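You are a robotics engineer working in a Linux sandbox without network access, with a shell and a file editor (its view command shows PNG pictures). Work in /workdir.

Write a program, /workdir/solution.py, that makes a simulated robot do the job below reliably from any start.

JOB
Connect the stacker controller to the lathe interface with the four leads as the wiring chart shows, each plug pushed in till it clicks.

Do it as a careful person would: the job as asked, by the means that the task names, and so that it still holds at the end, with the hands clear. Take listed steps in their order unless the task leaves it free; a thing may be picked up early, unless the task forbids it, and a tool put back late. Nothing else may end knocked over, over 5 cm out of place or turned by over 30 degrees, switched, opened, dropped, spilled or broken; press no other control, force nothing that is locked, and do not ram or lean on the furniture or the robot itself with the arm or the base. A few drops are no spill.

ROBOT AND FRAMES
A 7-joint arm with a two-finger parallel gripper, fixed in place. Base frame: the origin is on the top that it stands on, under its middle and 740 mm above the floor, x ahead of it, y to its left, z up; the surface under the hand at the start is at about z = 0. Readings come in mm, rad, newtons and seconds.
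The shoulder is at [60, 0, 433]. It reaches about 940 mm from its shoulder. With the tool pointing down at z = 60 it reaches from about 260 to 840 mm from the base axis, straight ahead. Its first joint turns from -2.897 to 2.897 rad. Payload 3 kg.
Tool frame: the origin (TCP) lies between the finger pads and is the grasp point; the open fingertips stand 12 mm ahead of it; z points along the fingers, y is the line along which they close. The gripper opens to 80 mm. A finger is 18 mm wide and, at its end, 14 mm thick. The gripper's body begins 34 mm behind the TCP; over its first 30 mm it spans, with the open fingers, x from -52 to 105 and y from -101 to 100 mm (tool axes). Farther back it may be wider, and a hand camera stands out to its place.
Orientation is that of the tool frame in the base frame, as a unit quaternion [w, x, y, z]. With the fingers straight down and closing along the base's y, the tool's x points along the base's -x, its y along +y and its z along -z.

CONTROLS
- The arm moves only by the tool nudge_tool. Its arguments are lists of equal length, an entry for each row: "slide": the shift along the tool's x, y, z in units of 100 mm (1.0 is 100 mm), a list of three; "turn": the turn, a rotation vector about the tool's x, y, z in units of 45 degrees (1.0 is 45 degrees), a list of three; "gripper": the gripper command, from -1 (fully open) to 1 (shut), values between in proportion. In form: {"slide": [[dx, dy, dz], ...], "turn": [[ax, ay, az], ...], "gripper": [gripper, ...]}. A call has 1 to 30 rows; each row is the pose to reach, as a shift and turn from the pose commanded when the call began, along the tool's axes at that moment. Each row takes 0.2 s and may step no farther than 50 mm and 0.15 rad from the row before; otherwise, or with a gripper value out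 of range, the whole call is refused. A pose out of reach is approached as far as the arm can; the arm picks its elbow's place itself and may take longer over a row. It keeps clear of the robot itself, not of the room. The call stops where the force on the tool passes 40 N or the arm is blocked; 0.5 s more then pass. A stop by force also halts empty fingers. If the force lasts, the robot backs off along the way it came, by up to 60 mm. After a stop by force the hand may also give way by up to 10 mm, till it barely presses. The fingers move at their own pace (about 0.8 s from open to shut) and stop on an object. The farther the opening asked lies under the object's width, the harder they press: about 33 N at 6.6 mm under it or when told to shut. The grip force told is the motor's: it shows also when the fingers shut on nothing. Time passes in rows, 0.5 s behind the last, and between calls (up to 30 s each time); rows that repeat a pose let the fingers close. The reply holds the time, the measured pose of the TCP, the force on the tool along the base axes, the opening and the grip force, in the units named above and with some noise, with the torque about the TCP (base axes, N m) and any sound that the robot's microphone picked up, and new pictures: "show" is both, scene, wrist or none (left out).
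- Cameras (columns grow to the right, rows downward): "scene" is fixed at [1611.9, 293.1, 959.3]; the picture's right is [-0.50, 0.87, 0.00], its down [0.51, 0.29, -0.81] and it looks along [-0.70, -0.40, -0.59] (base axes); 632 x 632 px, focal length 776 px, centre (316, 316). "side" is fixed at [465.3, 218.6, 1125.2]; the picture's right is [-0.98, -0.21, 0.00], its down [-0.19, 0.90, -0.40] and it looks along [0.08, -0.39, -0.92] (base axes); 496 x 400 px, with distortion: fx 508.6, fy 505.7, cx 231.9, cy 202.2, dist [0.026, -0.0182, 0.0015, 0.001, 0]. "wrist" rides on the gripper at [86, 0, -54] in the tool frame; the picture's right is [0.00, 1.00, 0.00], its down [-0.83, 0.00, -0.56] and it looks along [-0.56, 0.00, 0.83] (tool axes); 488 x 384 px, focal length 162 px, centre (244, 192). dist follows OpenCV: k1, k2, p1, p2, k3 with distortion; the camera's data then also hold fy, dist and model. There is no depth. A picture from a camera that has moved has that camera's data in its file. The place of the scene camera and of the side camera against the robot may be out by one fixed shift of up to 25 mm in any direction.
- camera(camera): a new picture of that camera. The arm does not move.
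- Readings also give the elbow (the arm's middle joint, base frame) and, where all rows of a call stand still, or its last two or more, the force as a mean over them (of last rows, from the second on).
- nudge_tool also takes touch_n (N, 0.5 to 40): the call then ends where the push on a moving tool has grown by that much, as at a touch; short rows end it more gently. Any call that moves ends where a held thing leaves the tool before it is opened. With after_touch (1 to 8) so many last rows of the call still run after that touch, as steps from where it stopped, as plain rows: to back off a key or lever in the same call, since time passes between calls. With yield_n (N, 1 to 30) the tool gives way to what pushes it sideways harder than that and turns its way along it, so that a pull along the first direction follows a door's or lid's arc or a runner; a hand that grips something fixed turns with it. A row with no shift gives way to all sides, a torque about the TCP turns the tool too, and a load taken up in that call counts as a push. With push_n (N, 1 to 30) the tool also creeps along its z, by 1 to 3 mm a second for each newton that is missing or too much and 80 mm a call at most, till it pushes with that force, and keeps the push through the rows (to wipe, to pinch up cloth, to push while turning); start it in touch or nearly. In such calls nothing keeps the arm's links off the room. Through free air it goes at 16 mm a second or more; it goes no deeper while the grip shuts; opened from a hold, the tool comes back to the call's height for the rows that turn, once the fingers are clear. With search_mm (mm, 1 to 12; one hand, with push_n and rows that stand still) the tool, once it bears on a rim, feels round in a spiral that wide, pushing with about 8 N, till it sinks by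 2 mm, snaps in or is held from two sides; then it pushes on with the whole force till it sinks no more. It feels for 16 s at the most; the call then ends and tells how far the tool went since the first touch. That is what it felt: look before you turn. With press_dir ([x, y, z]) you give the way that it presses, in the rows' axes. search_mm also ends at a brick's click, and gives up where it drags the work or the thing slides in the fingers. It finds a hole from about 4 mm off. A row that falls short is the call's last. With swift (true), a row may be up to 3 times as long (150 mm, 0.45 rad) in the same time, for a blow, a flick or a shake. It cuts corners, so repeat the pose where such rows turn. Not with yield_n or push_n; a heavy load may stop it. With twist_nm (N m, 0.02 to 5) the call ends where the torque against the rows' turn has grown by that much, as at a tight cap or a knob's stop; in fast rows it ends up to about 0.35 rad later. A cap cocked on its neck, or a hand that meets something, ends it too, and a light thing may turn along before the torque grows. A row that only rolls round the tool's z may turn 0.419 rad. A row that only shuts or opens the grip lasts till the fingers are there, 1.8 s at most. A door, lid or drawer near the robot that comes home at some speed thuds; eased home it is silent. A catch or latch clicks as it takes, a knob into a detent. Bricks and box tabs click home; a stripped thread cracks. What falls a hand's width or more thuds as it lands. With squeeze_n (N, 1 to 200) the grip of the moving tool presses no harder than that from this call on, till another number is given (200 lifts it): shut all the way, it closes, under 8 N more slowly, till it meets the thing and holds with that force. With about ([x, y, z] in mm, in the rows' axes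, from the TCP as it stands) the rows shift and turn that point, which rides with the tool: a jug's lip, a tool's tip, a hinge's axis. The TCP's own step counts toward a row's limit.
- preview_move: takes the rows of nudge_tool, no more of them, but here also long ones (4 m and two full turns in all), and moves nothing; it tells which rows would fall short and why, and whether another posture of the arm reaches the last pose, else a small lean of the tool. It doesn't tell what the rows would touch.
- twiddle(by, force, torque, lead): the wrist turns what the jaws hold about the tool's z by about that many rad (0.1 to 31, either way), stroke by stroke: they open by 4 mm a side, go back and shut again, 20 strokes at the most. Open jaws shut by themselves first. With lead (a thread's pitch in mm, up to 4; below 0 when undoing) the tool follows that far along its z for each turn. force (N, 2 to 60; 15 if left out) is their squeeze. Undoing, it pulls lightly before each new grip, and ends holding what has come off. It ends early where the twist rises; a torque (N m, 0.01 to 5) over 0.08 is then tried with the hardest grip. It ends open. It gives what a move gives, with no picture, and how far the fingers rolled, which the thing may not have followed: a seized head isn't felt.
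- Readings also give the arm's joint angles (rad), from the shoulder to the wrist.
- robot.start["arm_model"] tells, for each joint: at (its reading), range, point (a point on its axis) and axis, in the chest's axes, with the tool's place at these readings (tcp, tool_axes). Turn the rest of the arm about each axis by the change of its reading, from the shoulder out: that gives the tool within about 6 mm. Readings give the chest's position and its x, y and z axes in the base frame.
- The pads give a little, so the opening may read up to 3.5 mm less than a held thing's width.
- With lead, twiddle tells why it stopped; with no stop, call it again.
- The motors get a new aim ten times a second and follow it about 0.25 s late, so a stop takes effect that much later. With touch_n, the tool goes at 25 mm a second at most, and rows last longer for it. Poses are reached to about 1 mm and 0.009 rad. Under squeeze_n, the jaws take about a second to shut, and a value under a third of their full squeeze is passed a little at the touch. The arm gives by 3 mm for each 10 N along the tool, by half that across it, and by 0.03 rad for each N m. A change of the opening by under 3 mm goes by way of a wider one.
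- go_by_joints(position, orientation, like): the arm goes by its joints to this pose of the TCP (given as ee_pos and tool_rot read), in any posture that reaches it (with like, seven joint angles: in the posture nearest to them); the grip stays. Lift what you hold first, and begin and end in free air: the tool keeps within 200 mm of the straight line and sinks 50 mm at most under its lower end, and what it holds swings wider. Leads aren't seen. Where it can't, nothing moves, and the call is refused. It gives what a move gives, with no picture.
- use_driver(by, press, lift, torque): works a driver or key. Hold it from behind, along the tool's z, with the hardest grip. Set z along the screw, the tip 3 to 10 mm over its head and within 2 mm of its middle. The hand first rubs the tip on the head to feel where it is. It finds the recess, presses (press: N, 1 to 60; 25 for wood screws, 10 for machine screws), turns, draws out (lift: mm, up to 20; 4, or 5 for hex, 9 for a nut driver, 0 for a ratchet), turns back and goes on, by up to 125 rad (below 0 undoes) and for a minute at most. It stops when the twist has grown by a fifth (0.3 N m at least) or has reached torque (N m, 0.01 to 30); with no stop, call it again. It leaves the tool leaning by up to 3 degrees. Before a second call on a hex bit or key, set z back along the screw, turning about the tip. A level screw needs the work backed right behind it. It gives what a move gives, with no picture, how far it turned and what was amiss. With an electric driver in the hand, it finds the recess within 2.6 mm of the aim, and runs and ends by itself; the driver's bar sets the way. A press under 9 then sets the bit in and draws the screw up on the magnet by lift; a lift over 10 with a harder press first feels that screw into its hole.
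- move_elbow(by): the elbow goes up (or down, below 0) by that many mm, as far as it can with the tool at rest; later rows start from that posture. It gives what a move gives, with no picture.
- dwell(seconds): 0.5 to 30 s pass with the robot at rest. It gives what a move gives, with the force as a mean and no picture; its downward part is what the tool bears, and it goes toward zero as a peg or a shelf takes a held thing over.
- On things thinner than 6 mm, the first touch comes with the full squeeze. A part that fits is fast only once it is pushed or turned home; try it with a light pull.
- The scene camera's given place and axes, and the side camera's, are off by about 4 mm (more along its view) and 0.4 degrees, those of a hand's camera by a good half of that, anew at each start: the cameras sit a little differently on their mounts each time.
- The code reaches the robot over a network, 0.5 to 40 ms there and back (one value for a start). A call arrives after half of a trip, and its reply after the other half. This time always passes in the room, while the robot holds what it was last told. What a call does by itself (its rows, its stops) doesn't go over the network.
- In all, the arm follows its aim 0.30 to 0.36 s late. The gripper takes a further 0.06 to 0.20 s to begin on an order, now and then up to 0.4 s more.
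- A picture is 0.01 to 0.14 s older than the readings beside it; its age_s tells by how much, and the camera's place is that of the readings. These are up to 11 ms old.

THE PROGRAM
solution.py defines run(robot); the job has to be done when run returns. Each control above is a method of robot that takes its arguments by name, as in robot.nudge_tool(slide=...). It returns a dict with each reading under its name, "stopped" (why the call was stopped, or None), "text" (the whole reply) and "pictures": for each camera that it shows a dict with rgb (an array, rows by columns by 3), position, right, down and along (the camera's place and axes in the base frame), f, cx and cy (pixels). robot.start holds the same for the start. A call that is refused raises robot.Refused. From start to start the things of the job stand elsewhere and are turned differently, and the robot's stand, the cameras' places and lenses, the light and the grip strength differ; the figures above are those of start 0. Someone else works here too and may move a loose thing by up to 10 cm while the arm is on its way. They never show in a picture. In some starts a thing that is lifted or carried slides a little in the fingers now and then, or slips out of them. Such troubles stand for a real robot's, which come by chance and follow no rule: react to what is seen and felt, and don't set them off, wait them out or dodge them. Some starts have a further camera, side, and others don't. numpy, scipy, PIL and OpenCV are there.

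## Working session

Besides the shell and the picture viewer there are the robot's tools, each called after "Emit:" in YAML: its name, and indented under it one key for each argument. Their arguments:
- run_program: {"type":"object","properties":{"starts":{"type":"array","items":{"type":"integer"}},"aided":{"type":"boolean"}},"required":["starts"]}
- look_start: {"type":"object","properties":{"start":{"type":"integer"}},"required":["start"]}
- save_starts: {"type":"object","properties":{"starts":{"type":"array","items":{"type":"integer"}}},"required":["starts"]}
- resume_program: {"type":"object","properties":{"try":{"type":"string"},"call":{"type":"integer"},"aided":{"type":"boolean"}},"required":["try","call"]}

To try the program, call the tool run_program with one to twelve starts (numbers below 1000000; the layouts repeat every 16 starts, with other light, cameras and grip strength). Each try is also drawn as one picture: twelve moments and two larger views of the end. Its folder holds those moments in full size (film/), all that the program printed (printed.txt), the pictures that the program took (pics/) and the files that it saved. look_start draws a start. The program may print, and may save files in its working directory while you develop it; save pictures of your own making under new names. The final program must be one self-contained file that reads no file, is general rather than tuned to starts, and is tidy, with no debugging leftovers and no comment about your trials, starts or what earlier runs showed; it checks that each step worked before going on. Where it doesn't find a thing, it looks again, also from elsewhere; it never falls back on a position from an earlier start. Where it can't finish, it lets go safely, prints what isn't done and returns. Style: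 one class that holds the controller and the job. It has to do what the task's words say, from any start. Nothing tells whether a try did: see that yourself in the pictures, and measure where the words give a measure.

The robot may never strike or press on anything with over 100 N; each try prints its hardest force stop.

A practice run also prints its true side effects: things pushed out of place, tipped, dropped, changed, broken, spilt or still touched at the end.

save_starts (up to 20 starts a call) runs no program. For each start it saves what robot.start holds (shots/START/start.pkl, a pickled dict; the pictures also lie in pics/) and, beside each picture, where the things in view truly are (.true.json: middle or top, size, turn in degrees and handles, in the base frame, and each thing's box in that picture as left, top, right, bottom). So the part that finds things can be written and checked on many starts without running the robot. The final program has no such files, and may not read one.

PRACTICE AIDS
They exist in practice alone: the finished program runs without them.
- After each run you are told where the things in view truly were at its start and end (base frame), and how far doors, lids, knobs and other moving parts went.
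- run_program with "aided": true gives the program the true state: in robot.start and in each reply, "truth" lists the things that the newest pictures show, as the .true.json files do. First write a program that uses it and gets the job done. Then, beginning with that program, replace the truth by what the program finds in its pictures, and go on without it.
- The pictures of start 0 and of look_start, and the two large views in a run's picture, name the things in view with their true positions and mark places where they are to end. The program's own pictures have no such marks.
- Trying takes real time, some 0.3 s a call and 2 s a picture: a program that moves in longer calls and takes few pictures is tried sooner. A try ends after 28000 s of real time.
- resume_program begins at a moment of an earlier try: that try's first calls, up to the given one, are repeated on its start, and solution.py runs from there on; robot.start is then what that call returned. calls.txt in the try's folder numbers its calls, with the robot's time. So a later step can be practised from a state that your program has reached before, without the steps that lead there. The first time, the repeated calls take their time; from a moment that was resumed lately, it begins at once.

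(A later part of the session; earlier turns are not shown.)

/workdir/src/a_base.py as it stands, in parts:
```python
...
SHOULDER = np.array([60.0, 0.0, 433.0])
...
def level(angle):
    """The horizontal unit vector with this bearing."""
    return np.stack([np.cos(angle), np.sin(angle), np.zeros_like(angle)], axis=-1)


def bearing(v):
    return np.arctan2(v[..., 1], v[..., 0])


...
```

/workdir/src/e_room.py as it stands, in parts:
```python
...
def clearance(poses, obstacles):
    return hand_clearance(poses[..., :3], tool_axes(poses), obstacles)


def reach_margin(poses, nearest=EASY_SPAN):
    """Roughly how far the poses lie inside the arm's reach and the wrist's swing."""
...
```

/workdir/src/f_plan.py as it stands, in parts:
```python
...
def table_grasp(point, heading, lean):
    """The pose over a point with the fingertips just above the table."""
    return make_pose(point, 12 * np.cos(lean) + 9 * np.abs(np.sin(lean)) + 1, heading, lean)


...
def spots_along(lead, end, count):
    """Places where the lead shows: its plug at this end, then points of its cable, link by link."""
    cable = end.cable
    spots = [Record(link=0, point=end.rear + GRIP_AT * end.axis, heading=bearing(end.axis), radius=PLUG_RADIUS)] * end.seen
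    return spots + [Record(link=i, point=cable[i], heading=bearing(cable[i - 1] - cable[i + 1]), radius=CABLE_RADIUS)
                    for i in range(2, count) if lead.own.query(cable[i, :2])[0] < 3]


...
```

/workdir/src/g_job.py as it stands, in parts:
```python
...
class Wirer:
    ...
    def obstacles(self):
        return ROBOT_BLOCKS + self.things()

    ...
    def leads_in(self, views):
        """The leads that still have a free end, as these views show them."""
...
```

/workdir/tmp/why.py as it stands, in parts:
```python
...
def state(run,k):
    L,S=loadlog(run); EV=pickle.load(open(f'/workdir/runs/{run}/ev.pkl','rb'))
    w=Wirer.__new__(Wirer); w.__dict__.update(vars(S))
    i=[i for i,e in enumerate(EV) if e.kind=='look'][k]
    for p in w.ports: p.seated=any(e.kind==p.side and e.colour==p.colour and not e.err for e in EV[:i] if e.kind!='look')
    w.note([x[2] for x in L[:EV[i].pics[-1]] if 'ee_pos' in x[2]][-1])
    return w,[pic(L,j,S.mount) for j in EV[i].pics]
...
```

```bash
cd /workdir && cat src/b_box.py src/c_chart.py; cat tmp/dbg.py tmp/main.py tmp/why.py tmp/mkres.py
```

```text
# ---------------------------------------------------------------- boxes and sockets

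SOCKET_Z, SOCKET_PITCH = 50.0, 50.0
SOCKET_STEPS = np.arange(4) - 1.5
BOX_WIDTH, BOX_DEPTH, BOX_HEIGHT = 226.0, 100.0, 100.0


def log_grey(view):
    return np.log(view.rgb.astype(np.float32).mean(axis=2) + 10)


def box_across(box):
    """The direction in which someone facing the box reads."""
    return level(box.facing + np.pi / 2)


def sockets_of(box):
    return box.middle + SOCKET_STEPS[:, None] * box.pitch * box_across(box)


def socket_scores(view, points, across):
    """How much each point looks like a dark hole in a ring on an upright face."""
    grey = log_grey(view)

    def circle(radius):
        angles = np.arange(8) * np.pi / 4
        return np.sort([sample(view, grey, points + radius * (np.cos(a) * across + np.sin(a) * UP), np.nan)
                        for a in angles], axis=0)

    hole = circle(2.5).mean(axis=0)
    return np.clip(np.nan_to_num(np.minimum(circle(7.5)[1], circle(13.5)[3]) - hole), 0, 0.5)


def find_socket_rows(views, middle, facing):
    """Two rows of four sockets, side by side on faces turned roughly this way, or none."""
    step, across = 1.5, level(facing + np.pi / 2)
    grid = plane_grid(at_height(middle, SOCKET_Z), across, level(facing), 960, 600, step)
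    angles = np.radians(np.arange(-24, 25, 2))
    best = np.zeros((len(angles),) + grid.shape[:2], np.float32)
    for view in views:
        scores = cv2.dilate(socket_scores(view, grid, across), np.ones((3, 3)))
        for i, angle in enumerate(angles):
            shifts = np.outer(SOCKET_STEPS, [np.sin(angle), -np.cos(angle)]) * SOCKET_PITCH / step
            four = np.sort([ndimage.shift(scores, s.round(), order=0) for s in shifts], axis=0)
            best[i] = np.maximum(best[i], np.sqrt(four[0] * four.mean(axis=0)))
    rows = []
    while best.max() > 0.16 and len(rows) < 12:
        i, r, c = np.unravel_index(best.argmax(), best.shape)
        rows.append(Record(middle=grid[r, c].copy(), facing=facing + angles[i], pitch=SOCKET_PITCH,
                           score=best[i, r, c]))
        best[:, np.linalg.norm(grid - grid[r, c], axis=2) < 25] = 0

    def merit(pair):
        between = pair[1].middle - pair[0].middle
        askew = max(abs(unit(between) @ level(row.facing)) for row in pair)
        if askew > 0.17 or not BOX_WIDTH < np.linalg.norm(between) < 2 * BOX_WIDTH:
            return 0
        return pair[0].score + pair[1].score - askew + sum(row.middle - middle for row in pair) @ level(facing) / 1000

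    return list(max((pair for pair in combinations(rows, 2) if merit(pair)), key=merit, default=()))


def locate_socket(view, guess, across, reach):
    """The pixel of the socket's middle within reach of the guess, or None."""
    step, half = 0.4, 12.0
    grid = plane_grid(guess, across, -UP, 2 * (half + reach), 2 * (half + reach), step)
    patch = sample(view, log_grey(view), grid, np.nan)
    if np.isnan(patch).any():
        return None
    radius = np.linalg.norm(plane_grid(0 * UP, across, UP, 2 * half, 2 * half, step), axis=2)
    hole, ring = np.clip(5.4 - radius, 0, 1), np.clip(radius - 5.4, 0, 1) * np.clip(9 - radius, 0, 1)
    kernel = (ring / ring.sum() - hole / hole.sum()).astype(np.float32)
    contrast = ndimage.gaussian_filter(cv2.matchTemplate(patch, kernel, cv2.TM_CCORR), 1)
    r, c = np.unravel_index(contrast.argmax(), contrast.shape)
    if contrast[r, c] < 0.2 or not (0 < r < len(contrast) - 1 and 0 < c < len(contrast) - 1):
        return None

    def peak(a, b, d):
        return (a - d) / (2 * (a - 2 * b + d))

    right = (c + peak(*contrast[r, c - 1:c + 2])) * step - reach
    down = (r + peak(*contrast[r - 1:r + 2, c])) * step - reach
    return project(view, guess + right * across - down * UP)


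def remounted(view, mount):
    """The view with the camera shifted and turned, in its own axes, by the mount's error."""
    return Record(**{**vars(view), 'place': view.place + view.axes @ mount[:3],
                     'axes': view.axes @ Rotation.from_rotvec(mount[3:]).as_matrix()})


def fit_boxes(views, boxes):
    """Fits the boxes' places and the hand camera's mount to the sockets seen in these views."""
    def unpack(x):
        return x[:6], [Record(middle=b[:3], facing=b[3], pitch=b[4]) for b in x[6:].reshape(-1, 5)]

    def misses(x):
        mount, fitted = unpack(x)
        cameras = [remounted(view, mount) for view in views]
        holes = [sockets_of(box) for box in fitted]
        off = [(project(cameras[v], holes[b][k]) - pixel) / 0.3 for v, b, k, pixel in seen]
        priors = [mount[:3] / 5, mount[3:] / 0.008, [(box.middle[2] - SOCKET_Z) / 0.5 for box in fitted],
                  [(box.pitch - SOCKET_PITCH) / 0.2 for box in fitted]]
        return np.concatenate(off + priors)

    x = np.concatenate([np.zeros(6)] + [[*box.middle, box.facing, box.pitch] for box in boxes])
    for reach in (14.0, 6.0, 3.2):
        mount, fitted = unpack(x)
        seen = []
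        for v, view in enumerate(views):
            camera = remounted(view, mount)
            for b, box in enumerate(fitted):
                for k, hole in enumerate(sockets_of(box)):
                    sight = camera.place - hole
                    if np.linalg.norm(sight) < 260 and unit(sight) @ level(box.facing) > 0.4:
                        pixel = locate_socket(camera, hole, box_across(box), reach)
                        if pixel is not None:
                            seen.append((v, b, k, pixel))
        if any(sum(s[1] == b for s in seen) < 6 for b in range(len(boxes))):
            return None
        x = least_squares(misses, x, loss='soft_l1', x_scale='jac').x
    mount, fitted = unpack(x)
    spread = np.median(np.linalg.norm(misses(x)[:2 * len(seen)].reshape(-1, 2), axis=1)) * 0.3
    return Record(mount=mount, boxes=fitted, spread=spread, count=len(seen))


# ---------------------------------------------------------------- the wiring chart

CHART_WIDTH, CHART_LENGTH, CHART_LEAN = 420.0, 297.0, np.radians(26)
CHART_ROWS = (184.0, 136.0, 88.0, 40.0)
CHART_BARS = (-102.0, -78.0, -54.0, 46.0, 64.0, 82.0)
CHART_GAPS = (-122.0, -24.0, 14.0, 104.0)
CHART_WORD = 143.0
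LABEL_RISE = 27.0


def chart_axes(facing):
    """The directions to the right and up along the leaning card."""
    return level(facing + np.pi / 2), UP * np.cos(CHART_LEAN) - level(facing) * np.sin(CHART_LEAN)


def find_chart(view, near, facing):
    """The foot and bearing of a card with four coloured bars, or None."""
    colour = np.minimum(np.max(list(colour_images(view.rgb).values()), axis=0) / 0.7, 1)

    def search(middle, size, step, angles, image):
        feet = plane_grid(middle, level(0), level(np.pi / 2), size, size, step)
        best = Record(score=-1)
        for angle in angles:
            right, up = chart_axes(angle)

            def mean(places, heights):
                return np.mean([sample(view, image, feet + a * right + b * up)
                                for a in places for b in heights], axis=0)

            rows = [mean(CHART_BARS, [b]) - mean(CHART_GAPS, [b]) - mean((-78, 64), (b - 16, b + 16))
                    for b in CHART_ROWS]
            scores = (np.min(rows, axis=0) + np.mean(rows, axis=0)) / 2
            if scores.max() > best.score:
                best = Record(score=scores.max(), facing=angle, foot=feet.reshape(-1, 3)[scores.argmax()])
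        return best

    rough = search(at_height(near, 0), 1300, 8, facing + np.radians(np.arange(-40, 41, 5)),
                   cv2.GaussianBlur(colour, (0, 0), 1))
    chart = search(rough.foot, 50, 1.5, rough.facing + np.radians(np.arange(-5, 5.1, 0.5)), colour)
    return chart if chart.score > 0.4 else None


def word_picture(patch):
    """Light writing on a dark ground, cut to its outline and brought to one size."""
    if np.isnan(patch).any():
        return None
    ink = cv2.morphologyEx(cv2.GaussianBlur(patch, (0, 0), 1), cv2.MORPH_TOPHAT, np.ones((25, 25)))

    def extent(profile, share):
        inked = np.flatnonzero(profile > profile.min() + share * np.ptp(profile))
        return slice(inked[0], inked[-1] + 1)

    rows = extent(ink.mean(axis=1), 0.4)
    word = cv2.resize(ink[rows, extent(ink[rows].mean(axis=0), 0.25)], (72, 20), interpolation=cv2.INTER_AREA)
    word = cv2.GaussianBlur(word, (0, 0), 1.3) - cv2.GaussianBlur(word, (0, 0), 6)
    return unit(word - word.mean())


def word_likeness(first, second):
    if first is None or second is None:
        return 0.0
    return float(cv2.matchTemplate(np.pad(first, ((1, 1), (3, 3))), second, cv2.TM_CCORR).max())


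def socket_words(view, box):
    """The word above each socket of the box."""
    grey = np.exp(log_grey(view))
    return [word_picture(sample(view, grey, plane_grid(hole + LABEL_RISE * UP, box_across(box), -UP,
                                                       49, 20, 0.25), np.nan))
            for hole in sockets_of(box)]


def chart_rows(view, chart):
    """For each row of the chart, how strongly its bar has each colour, and its word."""
    right, up = chart_axes(chart.facing)
    images, grey = colour_images(view.rgb), np.exp(log_grey(view))
    colours, words = [], []
    for b in CHART_ROWS:
        bar = np.array([[chart.foot + a * right + b * up for a in CHART_BARS]])
        colours.append([sample(view, image, bar).mean() for image in images.values()])
        plate = plane_grid(chart.foot + CHART_WORD * right + b * up, right, -up, 90, 28, 0.45)
        words.append(word_picture(sample(view, grey, plate, np.nan)))
    return np.array(colours), words


def best_pairing(scores):
    """The column for each row that gives the highest sum, and its lead over the next best."""
    ranked = sorted(permutations(range(4)), key=lambda order: -scores[range(4), order].sum())
    return ranked[0], scores[range(4), ranked[0]].sum() - scores[range(4), ranked[1]].sum()


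# ======== development harness
import pickle as _pk, time as _time, traceback as _tb
np.set_printoptions(suppress=True, precision=1, linewidth=250, legacy='1.25')
_LOG = []
_F = None
def LOG(*a):
    global _F
    if _F is None: _F = open('log.txt', 'w')
    print(*a, file=_F); _F.flush()
class Spy:
    def __init__(s, r): s.r = r; s.start = r.start; s.Refused = r.Refused; s.n = 0; _LOG.append(('start', {}, r.start))
    def __getattr__(s, name):
        f = getattr(s.r, name)
        def g(**k):
            s.n += 1
            try: o = f(**k)
            except Exception as e:
                LOG('   #%d' % s.n, name, 'EXC', e); raise
            _LOG.append((name, k, o))
            opts = {a: b for a, b in k.items() if a not in ('slide', 'turn', 'gripper', 'position', 'orientation')}
            if 'like' in opts: opts['like'] = np.round(opts['like'], 1).tolist()
            if 'ee_pos' in o:
                LOG('   #%d' % s.n, name[:5], len(k.get('slide', [])), opts or '', 't', o['t'], o['ee_pos'], 'F', o['ft_force'], 'w', o['opening'], 'j', np.round(o['joint angles'], 1), o.get('heard') or '', (o['stopped'] or '')[:70])
            elif name == 'camera': LOG('   #%d' % s.n, name, 'pic', len(_LOG) - 1)
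            elif 'every row is in reach' not in o['text']: LOG('   #%d' % s.n, name, o['text'][:300].replace('\n', ' | '))
            return o
        return g
def _fmt(v):
    if isinstance(v, Record):
        return '{' + ' '.join(f'{k}={_fmt(x)}' for k, x in vars(v).items() if k not in ('rgb', 'points', 'axes', 'centre', 'f', 'top', 'grid', 'others', 'cable', 'ports', 'stops', 'own', 'fixed', 'grip')) + '}'
    if isinstance(v, np.ndarray):
        if v.size == 6: return str(np.r_[v[:3], np.degrees(v[3:])])
        if v.size == 3 and abs(np.linalg.norm(v) - 1) < 1e-6: return '<%.1f,%.1f>' % (np.degrees(bearing(v)), np.degrees(np.arcsin(v[2])))
        return str(v) if v.size < 17 else f'arr{v.shape}'
    if isinstance(v, (float, np.floating)): return '%.2f' % v
    if isinstance(v, (list, tuple)): return '[' + ', '.join(_fmt(x) for x in v[:8]) + ']'
    if isinstance(v, dict): return '{' + ', '.join(f'{k}:{_fmt(x)}' for k, x in v.items()) + '}'
    return str(v)
def _spy(f, name, args=False):
    def g(*a, **k):
        if args: LOG('>', name)
        t = _time.process_time()
        try: r = f(*a, **k)
        except Setback as e:
            LOG('!', name, e); raise
        if r is not None or name == 'fit_plug': LOG('=', name, _fmt(r)[:900], '(%.1fs)' % (_time.process_time() - t))
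        return r
    return g
for _n in 'find_work_area find_chart find_socket_rows fit_boxes fit_plug best_pairing gap_at'.split():
    if _n in globals(): globals()[_n] = _spy(globals()[_n], _n)
for _n in 'take enter push_home recover see_leads read_chart check_seats press_again'.split():
    if hasattr(Wirer, _n): setattr(Wirer, _n, _spy(getattr(Wirer, _n), _n, True))
for _n in 'depth_in push_force'.split(): setattr(Wirer, _n, _spy(getattr(Wirer, _n), _n))
_mh = Wirer.measure_held
def _mh2(s, *a, **k):
    r = _mh(s, *a, **k); h = s.held; T = tool_axes(np.array([0, 0, 0, 0, s.pose[4], 0]))
    LOG('  HELD tip', np.round(T @ (h.rear + 53 * h.axis), 2).tolist(), 'rear', np.round(T @ h.rear, 2).tolist()); return r
Wirer.measure_held = _mh2
_EV = []
_co = Wirer.carry_out
def _co2(s, plan):
    other = [e for e in plan.lead.ends if e is not plan.plug]
    pred = towed(other[0], through(plan.grasp, plan.stops, 30)[None]) if other and plan.port else None
    ev = Record(at=len(_LOG), colour=plan.lead.colour, kind=plan.port.side if plan.port else 'shift' if plan.jaws else 'sweep', grasp=plan.grasp, stops=plan.stops, cost=plan.cost, pred=pred, err='', other=other[0].rear if other else None)
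    _EV.append(ev); LOG('@ PLAN', len(_EV) - 1, ev.colour, ev.kind, 'cost %.0f' % plan.cost, _fmt(plan.grasp), 'top %.0f' % plan.stops[:, 2].max())
    try: return _co(s, plan)
    except Setback as e:
        ev.err = str(e); LOG('! plan', e); raise
Wirer.carry_out = _co2
_sl = Wirer.see_leads
def _sl2(s):
    n = len(_LOG); r = _sl(s)
    _EV.append(Record(kind='look', pics=[i for i in range(n, len(_LOG)) if _LOG[i][0] == 'camera'], ends=[(l.colour, e.rear, e.axis, e.seen) for l in r for e in l.ends]))
    return r
Wirer.see_leads = _sl2
def _dump():
    _pk.dump(_EV, open('ev.pkl', 'wb'))
    for _, _, o in _LOG:
        for p in o.get('pictures', {}).values():
            if isinstance(p['rgb'], np.ndarray) and p['rgb'].ndim == 3: p['rgb'] = cv2.imencode('.png', p['rgb'])[1].tobytes()
    _pk.dump(_LOG, open('log.pkl', 'wb'))
def run(robot):
    if 'arm_model' not in robot.start: globals()['arm_of'] = lambda s: None
    t = _time.time(); w = Wirer(Spy(robot))
    try: main(w)
    except Exception:
        LOG(_tb.format_exc()); print(_tb.format_exc()[-200:])
    _pk.dump({k: v for k, v in vars(w).items() if k not in ('robot', 'reply', 'tried', 'survey')}, open('state.pkl', 'wb'))
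    _dump(); print('real %.0f' % (_time.time() - t), 'calls', w.robot.n)
def main(w):
    globals()['MOST_STEPS'] = 26
    print(w.work(), sum(p.seated for p in w.ports))
exec(open('/workdir/tmp/env.py').read())
# why.py run look_index : replays the planning of one step
def state(run,k):
    L,S=loadlog(run); EV=pickle.load(open(f'/workdir/runs/{run}/ev.pkl','rb'))
    w=Wirer.__new__(Wirer); w.__dict__.update(vars(S))
    i=[i for i,e in enumerate(EV) if e.kind=='look'][k]
    for p in w.ports: p.seated=any(e.kind==p.side and e.colour==p.colour and not e.err for e in EV[:i] if e.kind!='look')
    w.note([x[2] for x in L[:EV[i].pics[-1]] if 'ee_pos' in x[2]][-1])
    return w,[pic(L,j,S.mount) for j in EV[i].pics]
if __name__=='__main__':
    w,views=state(sys.argv[1],int(sys.argv[2])); b=w.bench; obs=w.obstacles()
    uv=lambda p:(round((p[:3]-b.middle)@b.along),round((p[:3]-b.middle)@b.out))
    for l in w.leads_in(views):
        print(l.colour,[(uv(e.rear),round(np.degrees(wrap(bearing(e.axis)-bearing(b.along)))),e.seen,len(e.cable),[round(float(f)) for g in [plug_grasp(e,x) for x in LEANS] for f in (clearance(g,obs),reach_margin(g),finger_gap(l.others,g,PLUG_JAWS))]) for e in l.ends])
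        for p in sorted(plan_for(l,[],b,obs),key=lambda p:p.cost)[:int(sys.argv[3]) if len(sys.argv)>3 else 4]:
            above=shifted(p.grasp,up=40); q=best_posture(w.arm,through(above,[above,p.grasp,*p.stops],40),w.things())
            print('   ','C' if p.port else 'S' if p.jaws else 'W',round(p.cost),uv(p.grasp),'lean',round(np.degrees(p.grasp[4])),'->',uv(p.stops[min(2,len(p.stops)-1)]),'roll',round(np.degrees(p.stops[-1,5])),round(p.stops[:,2].max()),None if q is None else q.round(1))
# mkres.py run call body_file -> tmp/res.py : restores the Wirer's state as of that call
exec(open('/workdir/tmp/env.py').read())
import base64
run,call=sys.argv[1],int(sys.argv[2]); L,S=loadlog(run); EV=pickle.load(open(f'/workdir/runs/{run}/ev.pkl','rb'))
ends=[e.at if e.kind!='look' else e.pics[0] for e in EV][1:]+[len(L)]
for p in S.ports:
    p.seated=any(e.kind==p.side and e.colour==p.colour and not e.err and e.at<call for e in EV if e.kind!='look')
    if getattr(p,'grip',None) is None:
        T=tool_axes(np.array([0,0,0,0,LEANS[0],0])); p.grip=Record(rear=np.array([-18.5,0,-9.3])@T,axis=T[0].copy())
    p.pressed_again=False; p.roll=getattr(p,'roll',0.)
d={k:getattr(S,k) for k in 'arm mount boxes chart bench ports'.split()}
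open('/workdir/tmp/res.py','w').write("def restore(w):\n    import base64\n    w.__dict__.update(_pk.loads(base64.b64decode(%r)))\n    w.survey=lambda: None\n"%base64.b64encode(pickle.dumps(d))+open(sys.argv[3]).read())
print([(p.colour,p.side) for p in S.ports if p.seated])
```

```bash
cd /workdir && cat tmp/env.py tmp/maps.py tmp/odd.py; ls runs | tail -30; python3 tmp/why.py 018_start15 12 6; python3 tmp/why.py 018_start7 22 6
```

```text
import sys,pickle,time,glob,json,re; sys.path[:0]=['/workdir/tmp']
from util import load,truth,pk
exec(''.join(open(f).read() for f in sorted(glob.glob('/workdir/src/[a-z]_*.py'))))
np.set_printoptions(suppress=True,precision=2,linewidth=200,legacy='1.25')
def loadlog(run):
    L=pickle.load(open(f'/workdir/runs/{run}/log.pkl','rb'))
    return L,Record(**pickle.load(open(f'/workdir/runs/{run}/state.pkl','rb')))
def pic(L,i,mount=np.zeros(6),cam='wrist'):
    p=dict(L[i][2]['pictures'][cam])
    if isinstance(p['rgb'],bytes): p['rgb']=cv2.imdecode(np.frombuffer(p['rgb'],np.uint8),1)
    v=make_view(p)
    return remounted(v,mount) if cam=='wrist' else v
def grid_of(ims,cols):
    h=max(i.shape[0] for i in ims); w=max(i.shape[1] for i in ims); rows=-(-len(ims)//cols); c=np.zeros((rows*h,cols*w,3),np.uint8)
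    for n,i in enumerate(ims): c[n//cols*h:n//cols*h+i.shape[0],n%cols*w:n%cols*w+i.shape[1]]=i
    return c
def save(im,f='/workdir/tmp/m.png'): cv2.imwrite(f,np.ascontiguousarray(im[:,:,::-1]))
exec(open('/workdir/tmp/env.py').read())
# maps.py run[:a:b] ...   one ortho map per look, with the plan that followed
ims=[]
COL=dict(zip(COLOURS,((255,120,120),(255,255,0),(0,255,0),(120,200,255))))
for arg in sys.argv[1:]:
    run,*r=arg.split(':'); L,S=loadlog(run); EV=pickle.load(open(f'/workdir/runs/{run}/ev.pkl','rb'))
    w=Wirer.__new__(Wirer); w.__dict__.update(vars(S)); w.ports=[]; obs=w.obstacles()
    b=S.bench; n=np.cross(UP,b.along); step=2.8
    grid=plane_grid(b.middle+230*b.out+5*UP-20*b.along,b.along,-n,980,540,step)
    px=lambda q:(int(((np.r_[q[:2],0]-grid[0,0])@b.along)/step),int(((np.r_[q[:2],0]-grid[0,0])@-n)/step))
    looks=[i for i,e in enumerate(EV) if e.kind=='look']
    for k,i in list(enumerate(looks))[slice(*map(int,r)) if r else slice(None)]:
        e=EV[i]; V=[pic(L,j,S.mount) for j in e.pics[:2]]; d=[np.linalg.norm(grid-v.place,axis=2) for v in V]
        im=np.where((d[0]<d[1])[...,None],sample(V[0],V[0].rgb,grid),sample(V[1],V[1].rgb,grid)).copy()
        m=distance_to(grid,obs)<0; im[m]=im[m]//2
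        for c,rear,axis,seen in e.ends: cv2.circle(im,px(rear+62*axis),2,COL[c] if seen else (255,0,255),-1)
        t=''
        if i+1<len(EV) and EV[i+1].kind!='look':
            p=EV[i+1]; pts=[px(q) for q in [p.grasp,*p.stops]]
            cv2.polylines(im,[np.array(pts)],False,(255,255,255),1); cv2.circle(im,pts[0],5,(255,255,255),1)
            if p.pred: cv2.arrowedLine(im,px(p.pred.rear[0]),px(p.pred.rear[0]+53*p.pred.axis[0]),(255,255,255),1,tipLength=.3)
            t=f'{p.colour} {p.kind} c{p.cost:.0f} z{p.stops[:,2].max():.0f}'
            cv2.putText(im,p.err[:50],(3,26),0,.4,(255,150,255),1)
        cv2.putText(im,f'{run.split("start")[1]}.{k} #{e.pics[0]} {t}',(3,12),0,.42,(255,255,0),1); ims.append(im)
save(grid_of(ims,4))
exec(open('/workdir/tmp/env.py').read())
from collections import Counter
known=('t:','ee_pos','tool_rot','ft_force','mean force','torque','opening','grip_force','joint angles','elbow:','joints allow','chest ','stops so far')
C={}
for r in sorted(x for a in sys.argv[1:] for x in glob.glob(f'/workdir/runs/{a}*')):
    L,S=loadlog(r.split('/')[-1])
    for i,(n,k,o) in enumerate(L):
        if n in ('start','camera'): continue
        for l in o.get('text','').split('\n'):
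            if not l.startswith(known): C.setdefault(re.sub(r'[-\d.]+','#',l)[:150],[]).append(r.split('/')[-1].replace('_start','/')+':%d'%i)
for k,v in C.items(): print(len(v),k,v[:6])
012_start1
012_start14
012_start3
013_start0
013_start1
013_start5
013_start9
014_start0
014_start1
014_start5
014_start9
015_start0
015_start1
015_start5
015_start9
016_start5
017_start5
018_start10
018_start11
018_start12
018_start13
018_start14
018_start15
018_start2
018_start3
018_start4
018_start6
018_start7
018_start8
019_start10
yellow [((-303, 57), 180, True, 27, [4, 55, 58, -9, 77, 58]), ((213, 27), 0, True, 27, [-40, 28, 58, -42, 28, 58])]
    S 172 (-322, 57) lean 0 -> (-375, 4) roll 0 68 [-1.1  0.6  0.3  2.7 -2.4  0.2  0.8]
green [((-203, 40), 172, True, 27, [-39, 79, 58, -47, 106, 58])]
blue [((-89, 370), -150, True, 27, [62, 113, 58, 77, 148, 58])]
    C 17 (-106, 361) lean 25 -> (-75, 160) roll 8 110 [-0.   0.5  0.3  2.7 -0.7  0.4  0.4]
    C 17 (-106, 361) lean 25 -> (-134, 171) roll 8 110 [-0.4  0.7  0.6  2.7 -1.   0.6  0.7]
    C 19 (-106, 361) lean 25 -> (-75, 160) roll 8 180 [-0.   0.5  0.3  2.7 -0.7  0.4  0.4]
    C 20 (-106, 361) lean 25 -> (-6, 146) roll 8 110 [-0.   0.5  0.3  2.7 -0.7  0.4  0.4]
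    C 20 (-106, 361) lean 35 -> (-133, 171) roll 15 110 [-0.4  0.7  0.6  2.6 -0.8  0.8  0.5]
    C 21 (-106, 361) lean 35 -> (-74, 160) roll 15 110 [ 0.5  0.5  0.   2.6 -0.1  0.6  0. ]
```

```bash
cd /workdir && python3 tmp/maps.py 018_start15:9:13 018_start7:19:23 018_start8:8:12 && cat > tmp/t1.py <<'E'
exec(open('/workdir/tmp/why.py').read().split("if __name__")[0])
for run,k,col in (('018_start15',12,'yellow'),('018_start7',22,'green')):
    w,views=state(run,k); b=w.bench; obs=w.obstacles()
    uv=lambda p:(round((p[:3]-b.middle)@b.along),round((p[:3]-b.middle)@b.out))
    print(run,'shoulder',uv(SHOULDER))
    for l in w.leads_in(views):
        if l.colour!=col: continue
        for e in l.ends:
            print([uv(p) for p in e.cable[:14]])
            for spot in spots_along(l,e,14):
                out=(spot.point-b.middle)@b.out
                res=[]
                for turn,leans in ((0,[0,-12,-24]),(np.pi,[25,35,45])):
                    leans, yaws = np.radians(np.meshgrid(leans, [0, 20, -20])).reshape(2, -1)
                    behind = spot.radius * (1 + np.abs(leans)) + 13 + 14 * np.abs(yaws) - 10 * np.abs(leans)
                    starts = table_grasp(spot.point - np.outer(behind, b.out), bearing(b.out) + turn + yaws, leans)
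                    res.append((clearance(starts,obs).round()[:3],reach_margin(starts).round()[:3]))
                print('  ',spot.link,uv(spot.point),round(level(spot.heading)@b.out,2),res)
E
python3 tmp/t1.py
```

```text
018_start15 shoulder (-409, 256)
[(-303, 57), (-283, 57), (-263, 56), (-244, 53), (-224, 49), (-204, 49), (-184, 52), (-164, 55), (-144, 55), (-124, 55), (-104, 55), (-84, 54), (-65, 51), (-45, 47)]
   0 (-322, 57) -0.0 [(array([ 3.,  3., -8.]), array([42., 38., 45.])), (array([-12., -39., -45.]), array([45., 42., 36.]))]
   2 (-263, 56) 0.1 [(array([-5., -5., -1.]), array([57., 49., 50.])), (array([-4.,  4.,  4.]), array([49., 48., 47.]))]
   3 (-244, 53) 0.17 [(array([-14.,  -8.,  -4.]), array([66., 57., 56.])), (array([-7., -2., -2.]), array([56., 54., 55.]))]
   4 (-224, 49) 0.1 [(array([-18.,  -8.,  -8.]), array([76., 66., 64.])), (array([-11.,  -8.,  -8.]), array([64., 63., 64.]))]
   6 (-184, 52) -0.14 [(array([-15.,  -6.,  -6.]), array([94., 83., 79.])), (array([-8., -6., -6.]), array([79., 79., 81.]))]
   8 (-144, 55) -0.0 [(array([-12.,  -8.,  -7.]), array([115., 103.,  99.])), (array([-7., -7., -7.]), array([ 98.,  98., 102.]))]
   9 (-124, 55) -0.0 [(array([-12.,  -7.,  -2.]), array([127., 115., 110.])), (array([-5., -1., -1.]), array([110., 110., 114.]))]
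   10 (-104, 55) 0.03 [(array([-12.,  -4.,  -2.]), array([140., 128., 123.])), (array([-5.,  4.,  4.]), array([123., 123., 127.]))]
   11 (-84, 54) 0.1 [(array([-13.,  -5.,  -5.]), array([154., 142., 136.])), (array([-6., -5., -5.]), array([136., 137., 141.]))]
   13 (-45, 47) 0.2 [(array([-20.,  -8.,  -7.]), array([185., 172., 166.])), (array([-11.,  -7.,  -7.]), array([166., 166., 171.]))]
[(213, 27), (193, 29), (173, 31), (153, 32), (133, 32), (113, 31), (93, 29), (73, 29), (54, 33), (34, 37), (14, 40), (-6, 43), (-26, 44), (-46, 45)]
   0 (232, 27) 0.0 [(array([-36., -31., -22.]), array([69., 81., 86.])), (array([-18.,  -6.,  -6.]), array([87., 87., 84.]))]
   2 (173, 31) -0.07 [(array([-37., -25., -11.]), array([124., 135., 141.])), (array([-11.,  -7.,  -7.]), array([141., 142., 138.]))]
   4 (133, 32) 0.04 [(array([-36., -24., -10.]), array([158., 159., 159.])), (array([-11.,  -7.,  -7.]), array([176., 177., 173.]))]
   6 (93, 29) 0.04 [(array([-39., -26., -13.]), array([167., 166., 166.])), (array([-11.,  -8.,  -8.]), array([209., 210., 206.]))]
   7 (73, 29) -0.1 [(array([-39., -27., -13.]), array([170., 169., 169.])), (array([-11.,  -7.,  -7.]), array([226., 227., 223.]))]
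   9 (34, 37) -0.17 [(array([-30., -18.,  -6.]), array([174., 173., 173.])), (array([-11.,  -6.,  -6.]), array([230., 230., 234.]))]
   10 (14, 40) -0.14 [(array([-12., -12.,  -3.]), array([177., 176., 176.])), (array([-11.,  -4.,  -3.]), array([213., 213., 217.]))]
   11 (-6, 43) -0.1 [(array([-6., -6., -6.]), array([180., 179., 179.])), (array([-6., -6., -0.]), array([197., 197., 201.]))]
   12 (-26, 44) -0.07 [(array([-23., -11.,  -7.]), array([184., 183., 182.])), (array([-11.,  -6.,  -2.]), array([181., 181., 186.]))]
   13 (-46, 45) -0.1 [(array([-21.,  -9.,  -8.]), array([185., 172., 166.])), (array([-11.,  -8.,  -8.]), array([166., 166., 171.]))]
018_start7 shoulder (-340, 251)
[(-203, 40), (-183, 37), (-163, 35), (-143, 32), (-123, 29), (-104, 24), (-85, 19), (-66, 13), (-46, 9), (-26, 5), (-9, -4), (10, -11), (29, -18), (48, -24)]
   0 (-222, 43) 0.13 [(array([-30., -19.,  -6.]), array([54., 48., 51.])), (array([-11.,  -9., -31.]), array([51., 50., 46.]))]
   2 (-163, 35) 0.13 [(array([-33., -21.,  -7.]), array([77., 67., 65.])), (array([-11.,  -6.,  -6.]), array([65., 64., 64.]))]
   8 (-46, 9) 0.2 [(array([-42., -33., -22.]), array([153., 138., 132.])), (array([-21., -16., -14.]), array([131., 130., 132.]))]
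   10 (-9, -4) 0.4 [(array([-47., -42., -31.]), array([184., 168., 161.])), (array([-30., -21., -15.]), array([160., 159., 161.]))]
   11 (10, -11) 0.34 [(array([-43., -46., -38.]), array([200., 184., 176.])), (array([-37., -28., -18.]), array([176., 174., 176.]))]
```

View /workdir/tmp/m.png

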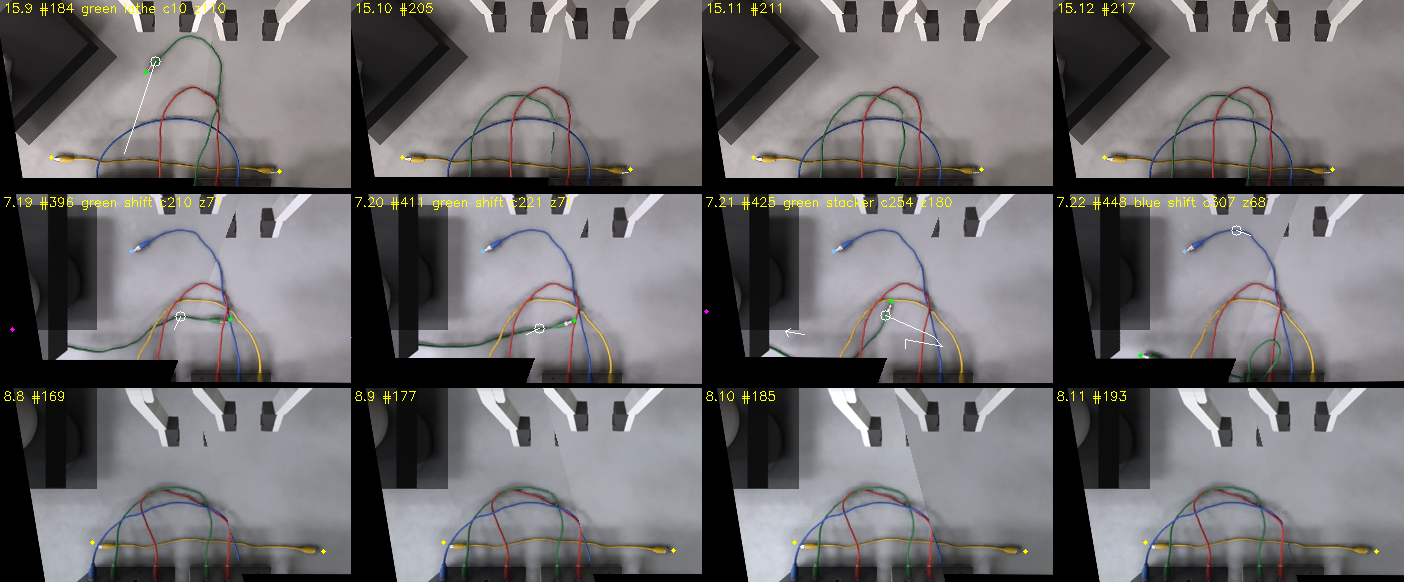

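```bash
cd /workdir && for s in 15 8 10 7; do echo == $s; python3 tmp/why.py 018_start$s 0 5; done; python3 tmp/maps.py 018_start15:0:1 018_start8:0:1 018_start10:0:1 018_start7:0:13
```

```text
== 15
red [((-147, 64), 180, True, 27, [-37, 144, -2, -37, 176, -2]), ((369, 32), -8, True, 27, [19, -7, 39, 14, 3, 39])]
    C 149 (388, 29) lean 35 -> (167, 444) roll 0 440 None
    C 170 (388, 29) lean 35 -> (320, 414) roll 0 440 None
    C 182 (388, 29) lean 35 -> (52, 320) roll 0 440 None
    C 187 (388, 29) lean 35 -> (108, 406) roll 0 360 None
    C 210 (388, 29) lean 35 -> (449, 327) roll 0 440 None
yellow [((-303, 57), 180, True, 27, [4, 55, 58, -9, 77, 58]), ((213, 29), -8, True, 27, [-42, 55, -2, -47, 55, -2])]
    W 156 (-224, 38) lean -24 -> (-223, 115) roll 0 16 None
    W 168 (-204, 40) lean 45 -> (-204, 115) roll 0 16 [-0.1  0.6  0.3  2.8 -2.3  1.   0.1]
    S 171 (-322, 57) lean 0 -> (-375, 4) roll 0 68 [-1.1  0.6  0.3  2.7 -2.4  0.2  0.8]
    W 175 (173, 25) lean 45 -> (174, 115) roll 0 16 [ 0.3  1.   0.3  1.8 -1.5  1.  -0.6]
    W 176 (-204, 37) lean -24 -> (-204, 115) roll 0 16 None
green [((261, 187), -8, True, 27, [86, 103, 22, 86, 103, 22]), ((-260, 198), 165, True, 27, [-32, 27, 58, -26, 56, 58])]
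    C 267 (280, 185) lean 25 -> (173, 468) roll 0 440 [ 0.7  1.   0.   1.8  0.3 -0.1 -3.4]
    C 269 (280, 185) lean 25 -> (432, 399) roll 0 260 [ 0.3  1.1  0.3  1.6 -1.3  0.2 -2.1]
    C 270 (280, 185) lean 25 -> (214, 346) roll 0 440 [ 0.7  1.   0.   1.8  0.3 -0.1 -3.4]
    C 271 (280, 185) lean 25 -> (270, 403) roll 0 440 [ 0.7  1.   0.   1.8  0.3 -0.1 -3.4]
    C 274 (280, 185) lean 35 -> (173, 468) roll 0 440 [ 0.7  1.   0.   1.8  0.1 -0.3 -3.2]
blue [((363, 110), -15, True, 27, [47, 16, 36, 40, 25, 36]), ((-140, 204), 150, True, 27, [36, 108, -2, 52, 142, -2])]
    C 233 (382, 106) lean 25 -> (323, 417) roll 0 260 [ 0.4  1.3  0.3  1.1 -0.7  0.4 -2.7]
    C 234 (382, 106) lean 25 -> (257, 429) roll 0 360 [ 0.4  1.3  0.3  1.1 -0.7  0.4 -2.7]
    C 238 (382, 106) lean 25 -> (164, 446) roll 0 440 [ 0.6  1.3  0.   1.2 -0.1  0.3 -3. ]
    C 238 (382, 106) lean 25 -> (257, 349) roll 0 360 [ 0.4  1.3  0.3  1.1 -0.7  0.4 -2.7]
    C 240 (382, 106) lean 35 -> (323, 417) roll 0 260 [ 0.3  1.3  0.3  1.1 -1.2  0.2 -2.3]
== 8
red [((136, 198), 53, True, 27, [96, 0, 36, 71, 0, 36]), ((-326, 36), -180, True, 27, [10, 104, 58, -9, 117, 58])]
    C 93 (148, 213) lean 25 -> (-64, 36) roll 0 260 [-0.6  0.7  0.3  2.2  1.1  0.2  0.8]
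    C 94 (148, 213) lean 25 -> (-112, 108) roll 0 260 [-0.6  0.7  0.3  2.2  1.1  0.2  0.8]
    C 94 (148, 213) lean 25 -> (-38, 138) roll 0 260 [-0.6  0.7  0.3  2.2  1.1  0.2  0.8]
    C 96 (148, 213) lean 25 -> (-49, 192) roll 0 260 [-0.6  0.7  0.3  2.2  1.1  0.2  0.8]
    C 96 (-345, 36) lean 25 -> (-160, 73) roll 0 119 [-1.9  0.6  0.3  2.6 -1.6  0.6 -0. ]
yellow [((332, 53), -7, True, 27, [1, 42, 58, -2, 42, 58]), ((-186, 60), -180, True, 27, [-41, 131, -2, -41, 155, -2])]
    S 127 (293, 57) lean 0 -> (308, 94) roll 0 68 [-0.7  1.1  0.3  1.4 -0.4  0.7 -3.3]
    S 127 (293, 57) lean 0 -> (308, 94) roll 0 68 [-0.7  1.1  0.3  1.4 -0.4  0.7 -0.1]
    W 139 (293, 41) lean 0 -> (293, 115) roll 0 13 [-0.7  1.1  0.3  1.4 -0.4  0.7  1.3]
    W 144 (293, 45) lean 25 -> (293, 115) roll 0 16 [-0.6  1.1  0.3  1.5 -1.1  0.7 -1.2]
    W 147 (273, 46) lean -24 -> (273, 115) roll 0 16 [-0.2  1.  -0.3  1.6 -0.4  0.4  1.6]
green [((174, 110), 0, True, 27, [9, 13, 16, 9, 13, 16]), ((-344, 138), -180, True, 27, [-20, 34, 58, -20, 46, 58])]
    C 238 (193, 110) lean 25 -> (416, 397) roll 0 260 None
    C 245 (193, 110) lean 35 -> (416, 397) roll 0 260 [-0.9  1.   0.3  2.2 -0.4 -0.5 -3.5]
    C 250 (193, 110) lean 25 -> (410, 229) roll 0 260 None
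    C 250 (193, 110) lean 25 -> (345, 326) roll 0 260 None
    C 255 (193, 110) lean 25 -> (336, 198) roll 0 260 None
blue [((328, 241), -7, True, 27, [148, 92, 58, 148, 92, 58]), ((-182, 341), 173, True, 27, [-11, 26, 58, 2, 55, 58])]
    C 241 (347, 238) lean 25 -> (349, 104) roll 0 180 [-0.5  1.1  0.3  1.6 -1.2  0.1 -2.2]
    C 242 (347, 238) lean 25 -> (349, 104) roll 0 119 [-0.5  1.1  0.3  1.6 -1.2  0.1 -2.2]
    C 246 (347, 238) lean 25 -> (387, 151) roll 0 260 [-0.5  1.1  0.3  1.6 -1.2  0.1 -2.2]
    C 247 (347, 238) lean 25 -> (418, 197) roll 0 260 [-0.5  1.1  0.3  1.6 -1.2  0.1 -2.2]
    C 248 (347, 238) lean 35 -> (349, 104) roll 0 180 [-0.5  1.1  0.3  1.5 -2.   0.1 -1.5]
== 10
red [((250, 66), -7, True, 27, [-31, 68, 31, -30, 76, 31]), ((-270, 82), -180, True, 27, [-15, 79, 58, -19, 109, 58])]
    W 135 (-230, 67) lean 0 -> (-230, 115) roll 0 13 [-1.2  0.6  0.   2.5  2.2 -0.  -1.1]
    W 139 (-210, 67) lean 0 -> (-210, 115) roll 0 13 [-1.1  0.6  0.   2.5  2.  -0.  -0.8]
    S 140 (-289, 82) lean 0 -> (-183, 188) roll 0 68 [-0.4  0.7 -0.6  2.8  2.1  0.5 -2.3]
    W 145 (-190, 64) lean 0 -> (-190, 115) roll 0 13 [-1.4  0.6  0.   2.8 -0.  -0.2  1. ]
    W 150 (-170, 63) lean 0 -> (-171, 115) roll 0 13 [-1.3  0.6  0.   2.8 -0.  -0.2  1. ]
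yellow [((338, 124), -7, True, 27, [40, -1, 58, 35, 9, 58]), ((-180, 146), -180, True, 27, [45, 124, 35, 45, 158, 35])]
    C 202 (-199, 146) lean 25 -> (-166, 79) roll 0 260 [-1.6  0.6  0.3  2.7 -0.8  0.5  0.3]
    C 203 (-199, 146) lean 25 -> (-166, 208) roll 0 260 [-1.6  0.6  0.3  2.7 -0.8  0.5  0.3]
    C 207 (-199, 146) lean 25 -> (-139, 284) roll 0 260 [-1.6  0.6  0.3  2.7 -0.8  0.5  0.3]
    C 208 (-199, 146) lean 25 -> (-189, 193) roll 0 260 [-1.6  0.6  0.3  2.7 -0.8  0.5  0.3]
    C 208 (357, 122) lean 35 -> (261, 104) roll 0 119 [-1.2  1.4  0.3  1.  -0.9  0.2 -2.6]
green [((294, 304), 15, True, 27, [195, 45, 55, 191, 53, 55]), ((-220, 229), -172, True, 27, [-1, 80, 48, 11, 114, 48])]
    C 246 (313, 309) lean 25 -> (278, 158) roll 0 119 [-1.   1.2  0.3  1.3 -0.6  0.2 -3. ]
    C 248 (-239, 226) lean 35 -> (-188, 140) roll 0 119 [-1.3  0.6  0.3  2.7 -0.6  0.6  0.3]
    C 248 (-239, 226) lean 35 -> (-132, 120) roll 0 119 [-1.3  0.6  0.3  2.7 -0.6  0.6  0.3]
    C 249 (313, 309) lean 25 -> (303, 350) roll 0 260 [-1.   1.2  0.3  1.3 -0.6  0.2 -3. ]
    C 249 (313, 309) lean 25 -> (318, 274) roll 0 260 [-1.   1.2  0.3  1.3 -0.6  0.2 -3. ]
blue [((-146, 319), -172, True, 27, [89, 148, 41, 102, 184, 41]), ((354, 226), 15, True, 27, [142, -9, 58, 133, 1, 58])]
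    C 234 (-165, 316) lean 25 -> (-194, 156) roll 0 110 [-1.   0.6  0.3  2.6 -0.4  0.5  0.4]
    C 236 (-165, 316) lean 25 -> (-135, 145) roll 0 110 [-1.   0.6  0.3  2.6 -0.4  0.5  0.4]
    C 237 (-165, 316) lean 25 -> (-194, 156) roll 0 180 [-0.5  0.5  0.   2.6  0.1  0.4 -0. ]
    C 238 (-165, 316) lean 25 -> (-135, 145) roll 0 180 [-1.   0.6  0.3  2.6 -0.4  0.5  0.4]
    C 241 (-165, 316) lean 35 -> (-194, 156) roll 0 110 [-0.9  0.6  0.3  2.5 -0.3  0.7  0.3]
== 7
red [((372, 132), -8, True, 27, [71, 75, 50, 62, 83, 50]), ((-151, 158), 180, True, 27, [0, 58, 21, 19, 89, 21])]
    C 225 (-170, 158) lean 35 -> (-99, 117) roll 0 119 [-0.9  0.6  0.3  2.8 -0.9  0.6  0.4]
    C 225 (-170, 158) lean 35 -> (-47, 86) roll 0 119 [-0.9  0.6  0.3  2.8 -0.9  0.6  0.4]
    C 228 (-170, 158) lean 35 -> (-99, 117) roll 0 180 [ 0.1  0.5 -0.3  2.8  0.1  0.4 -0.3]
    C 228 (-170, 158) lean 35 -> (-47, 86) roll 0 180 [-0.9  0.6  0.3  2.8 -0.9  0.6  0.4]
    C 231 (-170, 158) lean 35 -> (-110, 156) roll 0 260 [-0.9  0.6  0.3  2.8 -0.9  0.6  0.4]
yellow [((303, 29), 0, True, 27, [4, 34, 58, -9, 34, 58]), ((-197, 25), -173, True, 27, [-44, 82, 57, -47, 104, 57])]
    S 106 (322, 29) lean 0 -> (375, 82) roll 0 68 [-0.6  1.1  0.3  1.4 -0.4  0.7 -3.2]
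    S 123 (322, 29) lean 0 -> (375, 82) roll 0 68 [-0.6  1.1  0.3  1.4 -0.4  0.7 -0.1]
    W 153 (322, 5) lean 25 -> (322, 115) roll 0 16 [-0.5  1.1  0.3  1.3 -0.9  1.  -0.9]
    W 162 (263, 15) lean 45 -> (263, 115) roll 0 16 [-0.4  1.1  0.3  1.5 -1.2  1.2 -0.6]
    W 168 (322, 5) lean -24 -> (322, 115) roll 0 16 [ 0.2  1.2 -0.6  1.4  0.2  0.8  1.7]
green [((195, 115), 0, True, 27, [15, 50, -1, 15, 50, -1]), ((-320, 95), -176, False, 27, [-49, 8, 58, -50, 20, 58])]
    S 272 (155, 117) lean 0 -> (294, 174) roll 0 68 [-0.7  0.8  0.3  2.2 -0.8  0.3 -2.7]
    S 272 (116, 121) lean 0 -> (254, 178) roll 0 68 [-0.7  0.7  0.3  2.3 -0.9  0.2  0.4]
    S 273 (155, 117) lean 0 -> (294, 174) roll 0 68 [-0.7  0.8  0.3  2.2 -0.8  0.3  0.4]
    S 273 (116, 121) lean 0 -> (254, 178) roll 0 68 [-0.7  0.7  0.3  2.3 -0.9  0.2 -2.8]
    S 274 (136, 121) lean 0 -> (274, 178) roll 0 68 [-0.7  0.7  0.3  2.2 -0.8  0.3 -2.7]
blue [((384, 216), -8, True, 27, [142, 72, 49, 138, 80, 49]), ((-135, 306), 172, True, 27, [14, 60, 58, 31, 91, 58])]
    C 236 (402, 213) lean 25 -> (245, 135) roll 0 119 [-0.4  1.2  0.3  1.4 -1.   0.2 -2.3]
    C 237 (402, 213) lean 25 -> (304, 125) roll 0 119 [-0.4  1.2  0.3  1.4 -1.   0.2 -2.3]
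    C 238 (402, 213) lean 25 -> (245, 135) roll 0 180 [-0.4  1.2  0.3  1.4 -1.   0.2 -2.3]
    C 239 (402, 213) lean 25 -> (304, 125) roll 0 180 [-0.4  1.2  0.3  1.4 -1.   0.2 -2.3]
    C 242 (402, 213) lean 25 -> (294, 174) roll 0 260 [-0.4  1.2  0.3  1.4 -1.   0.2 -2.3]
```

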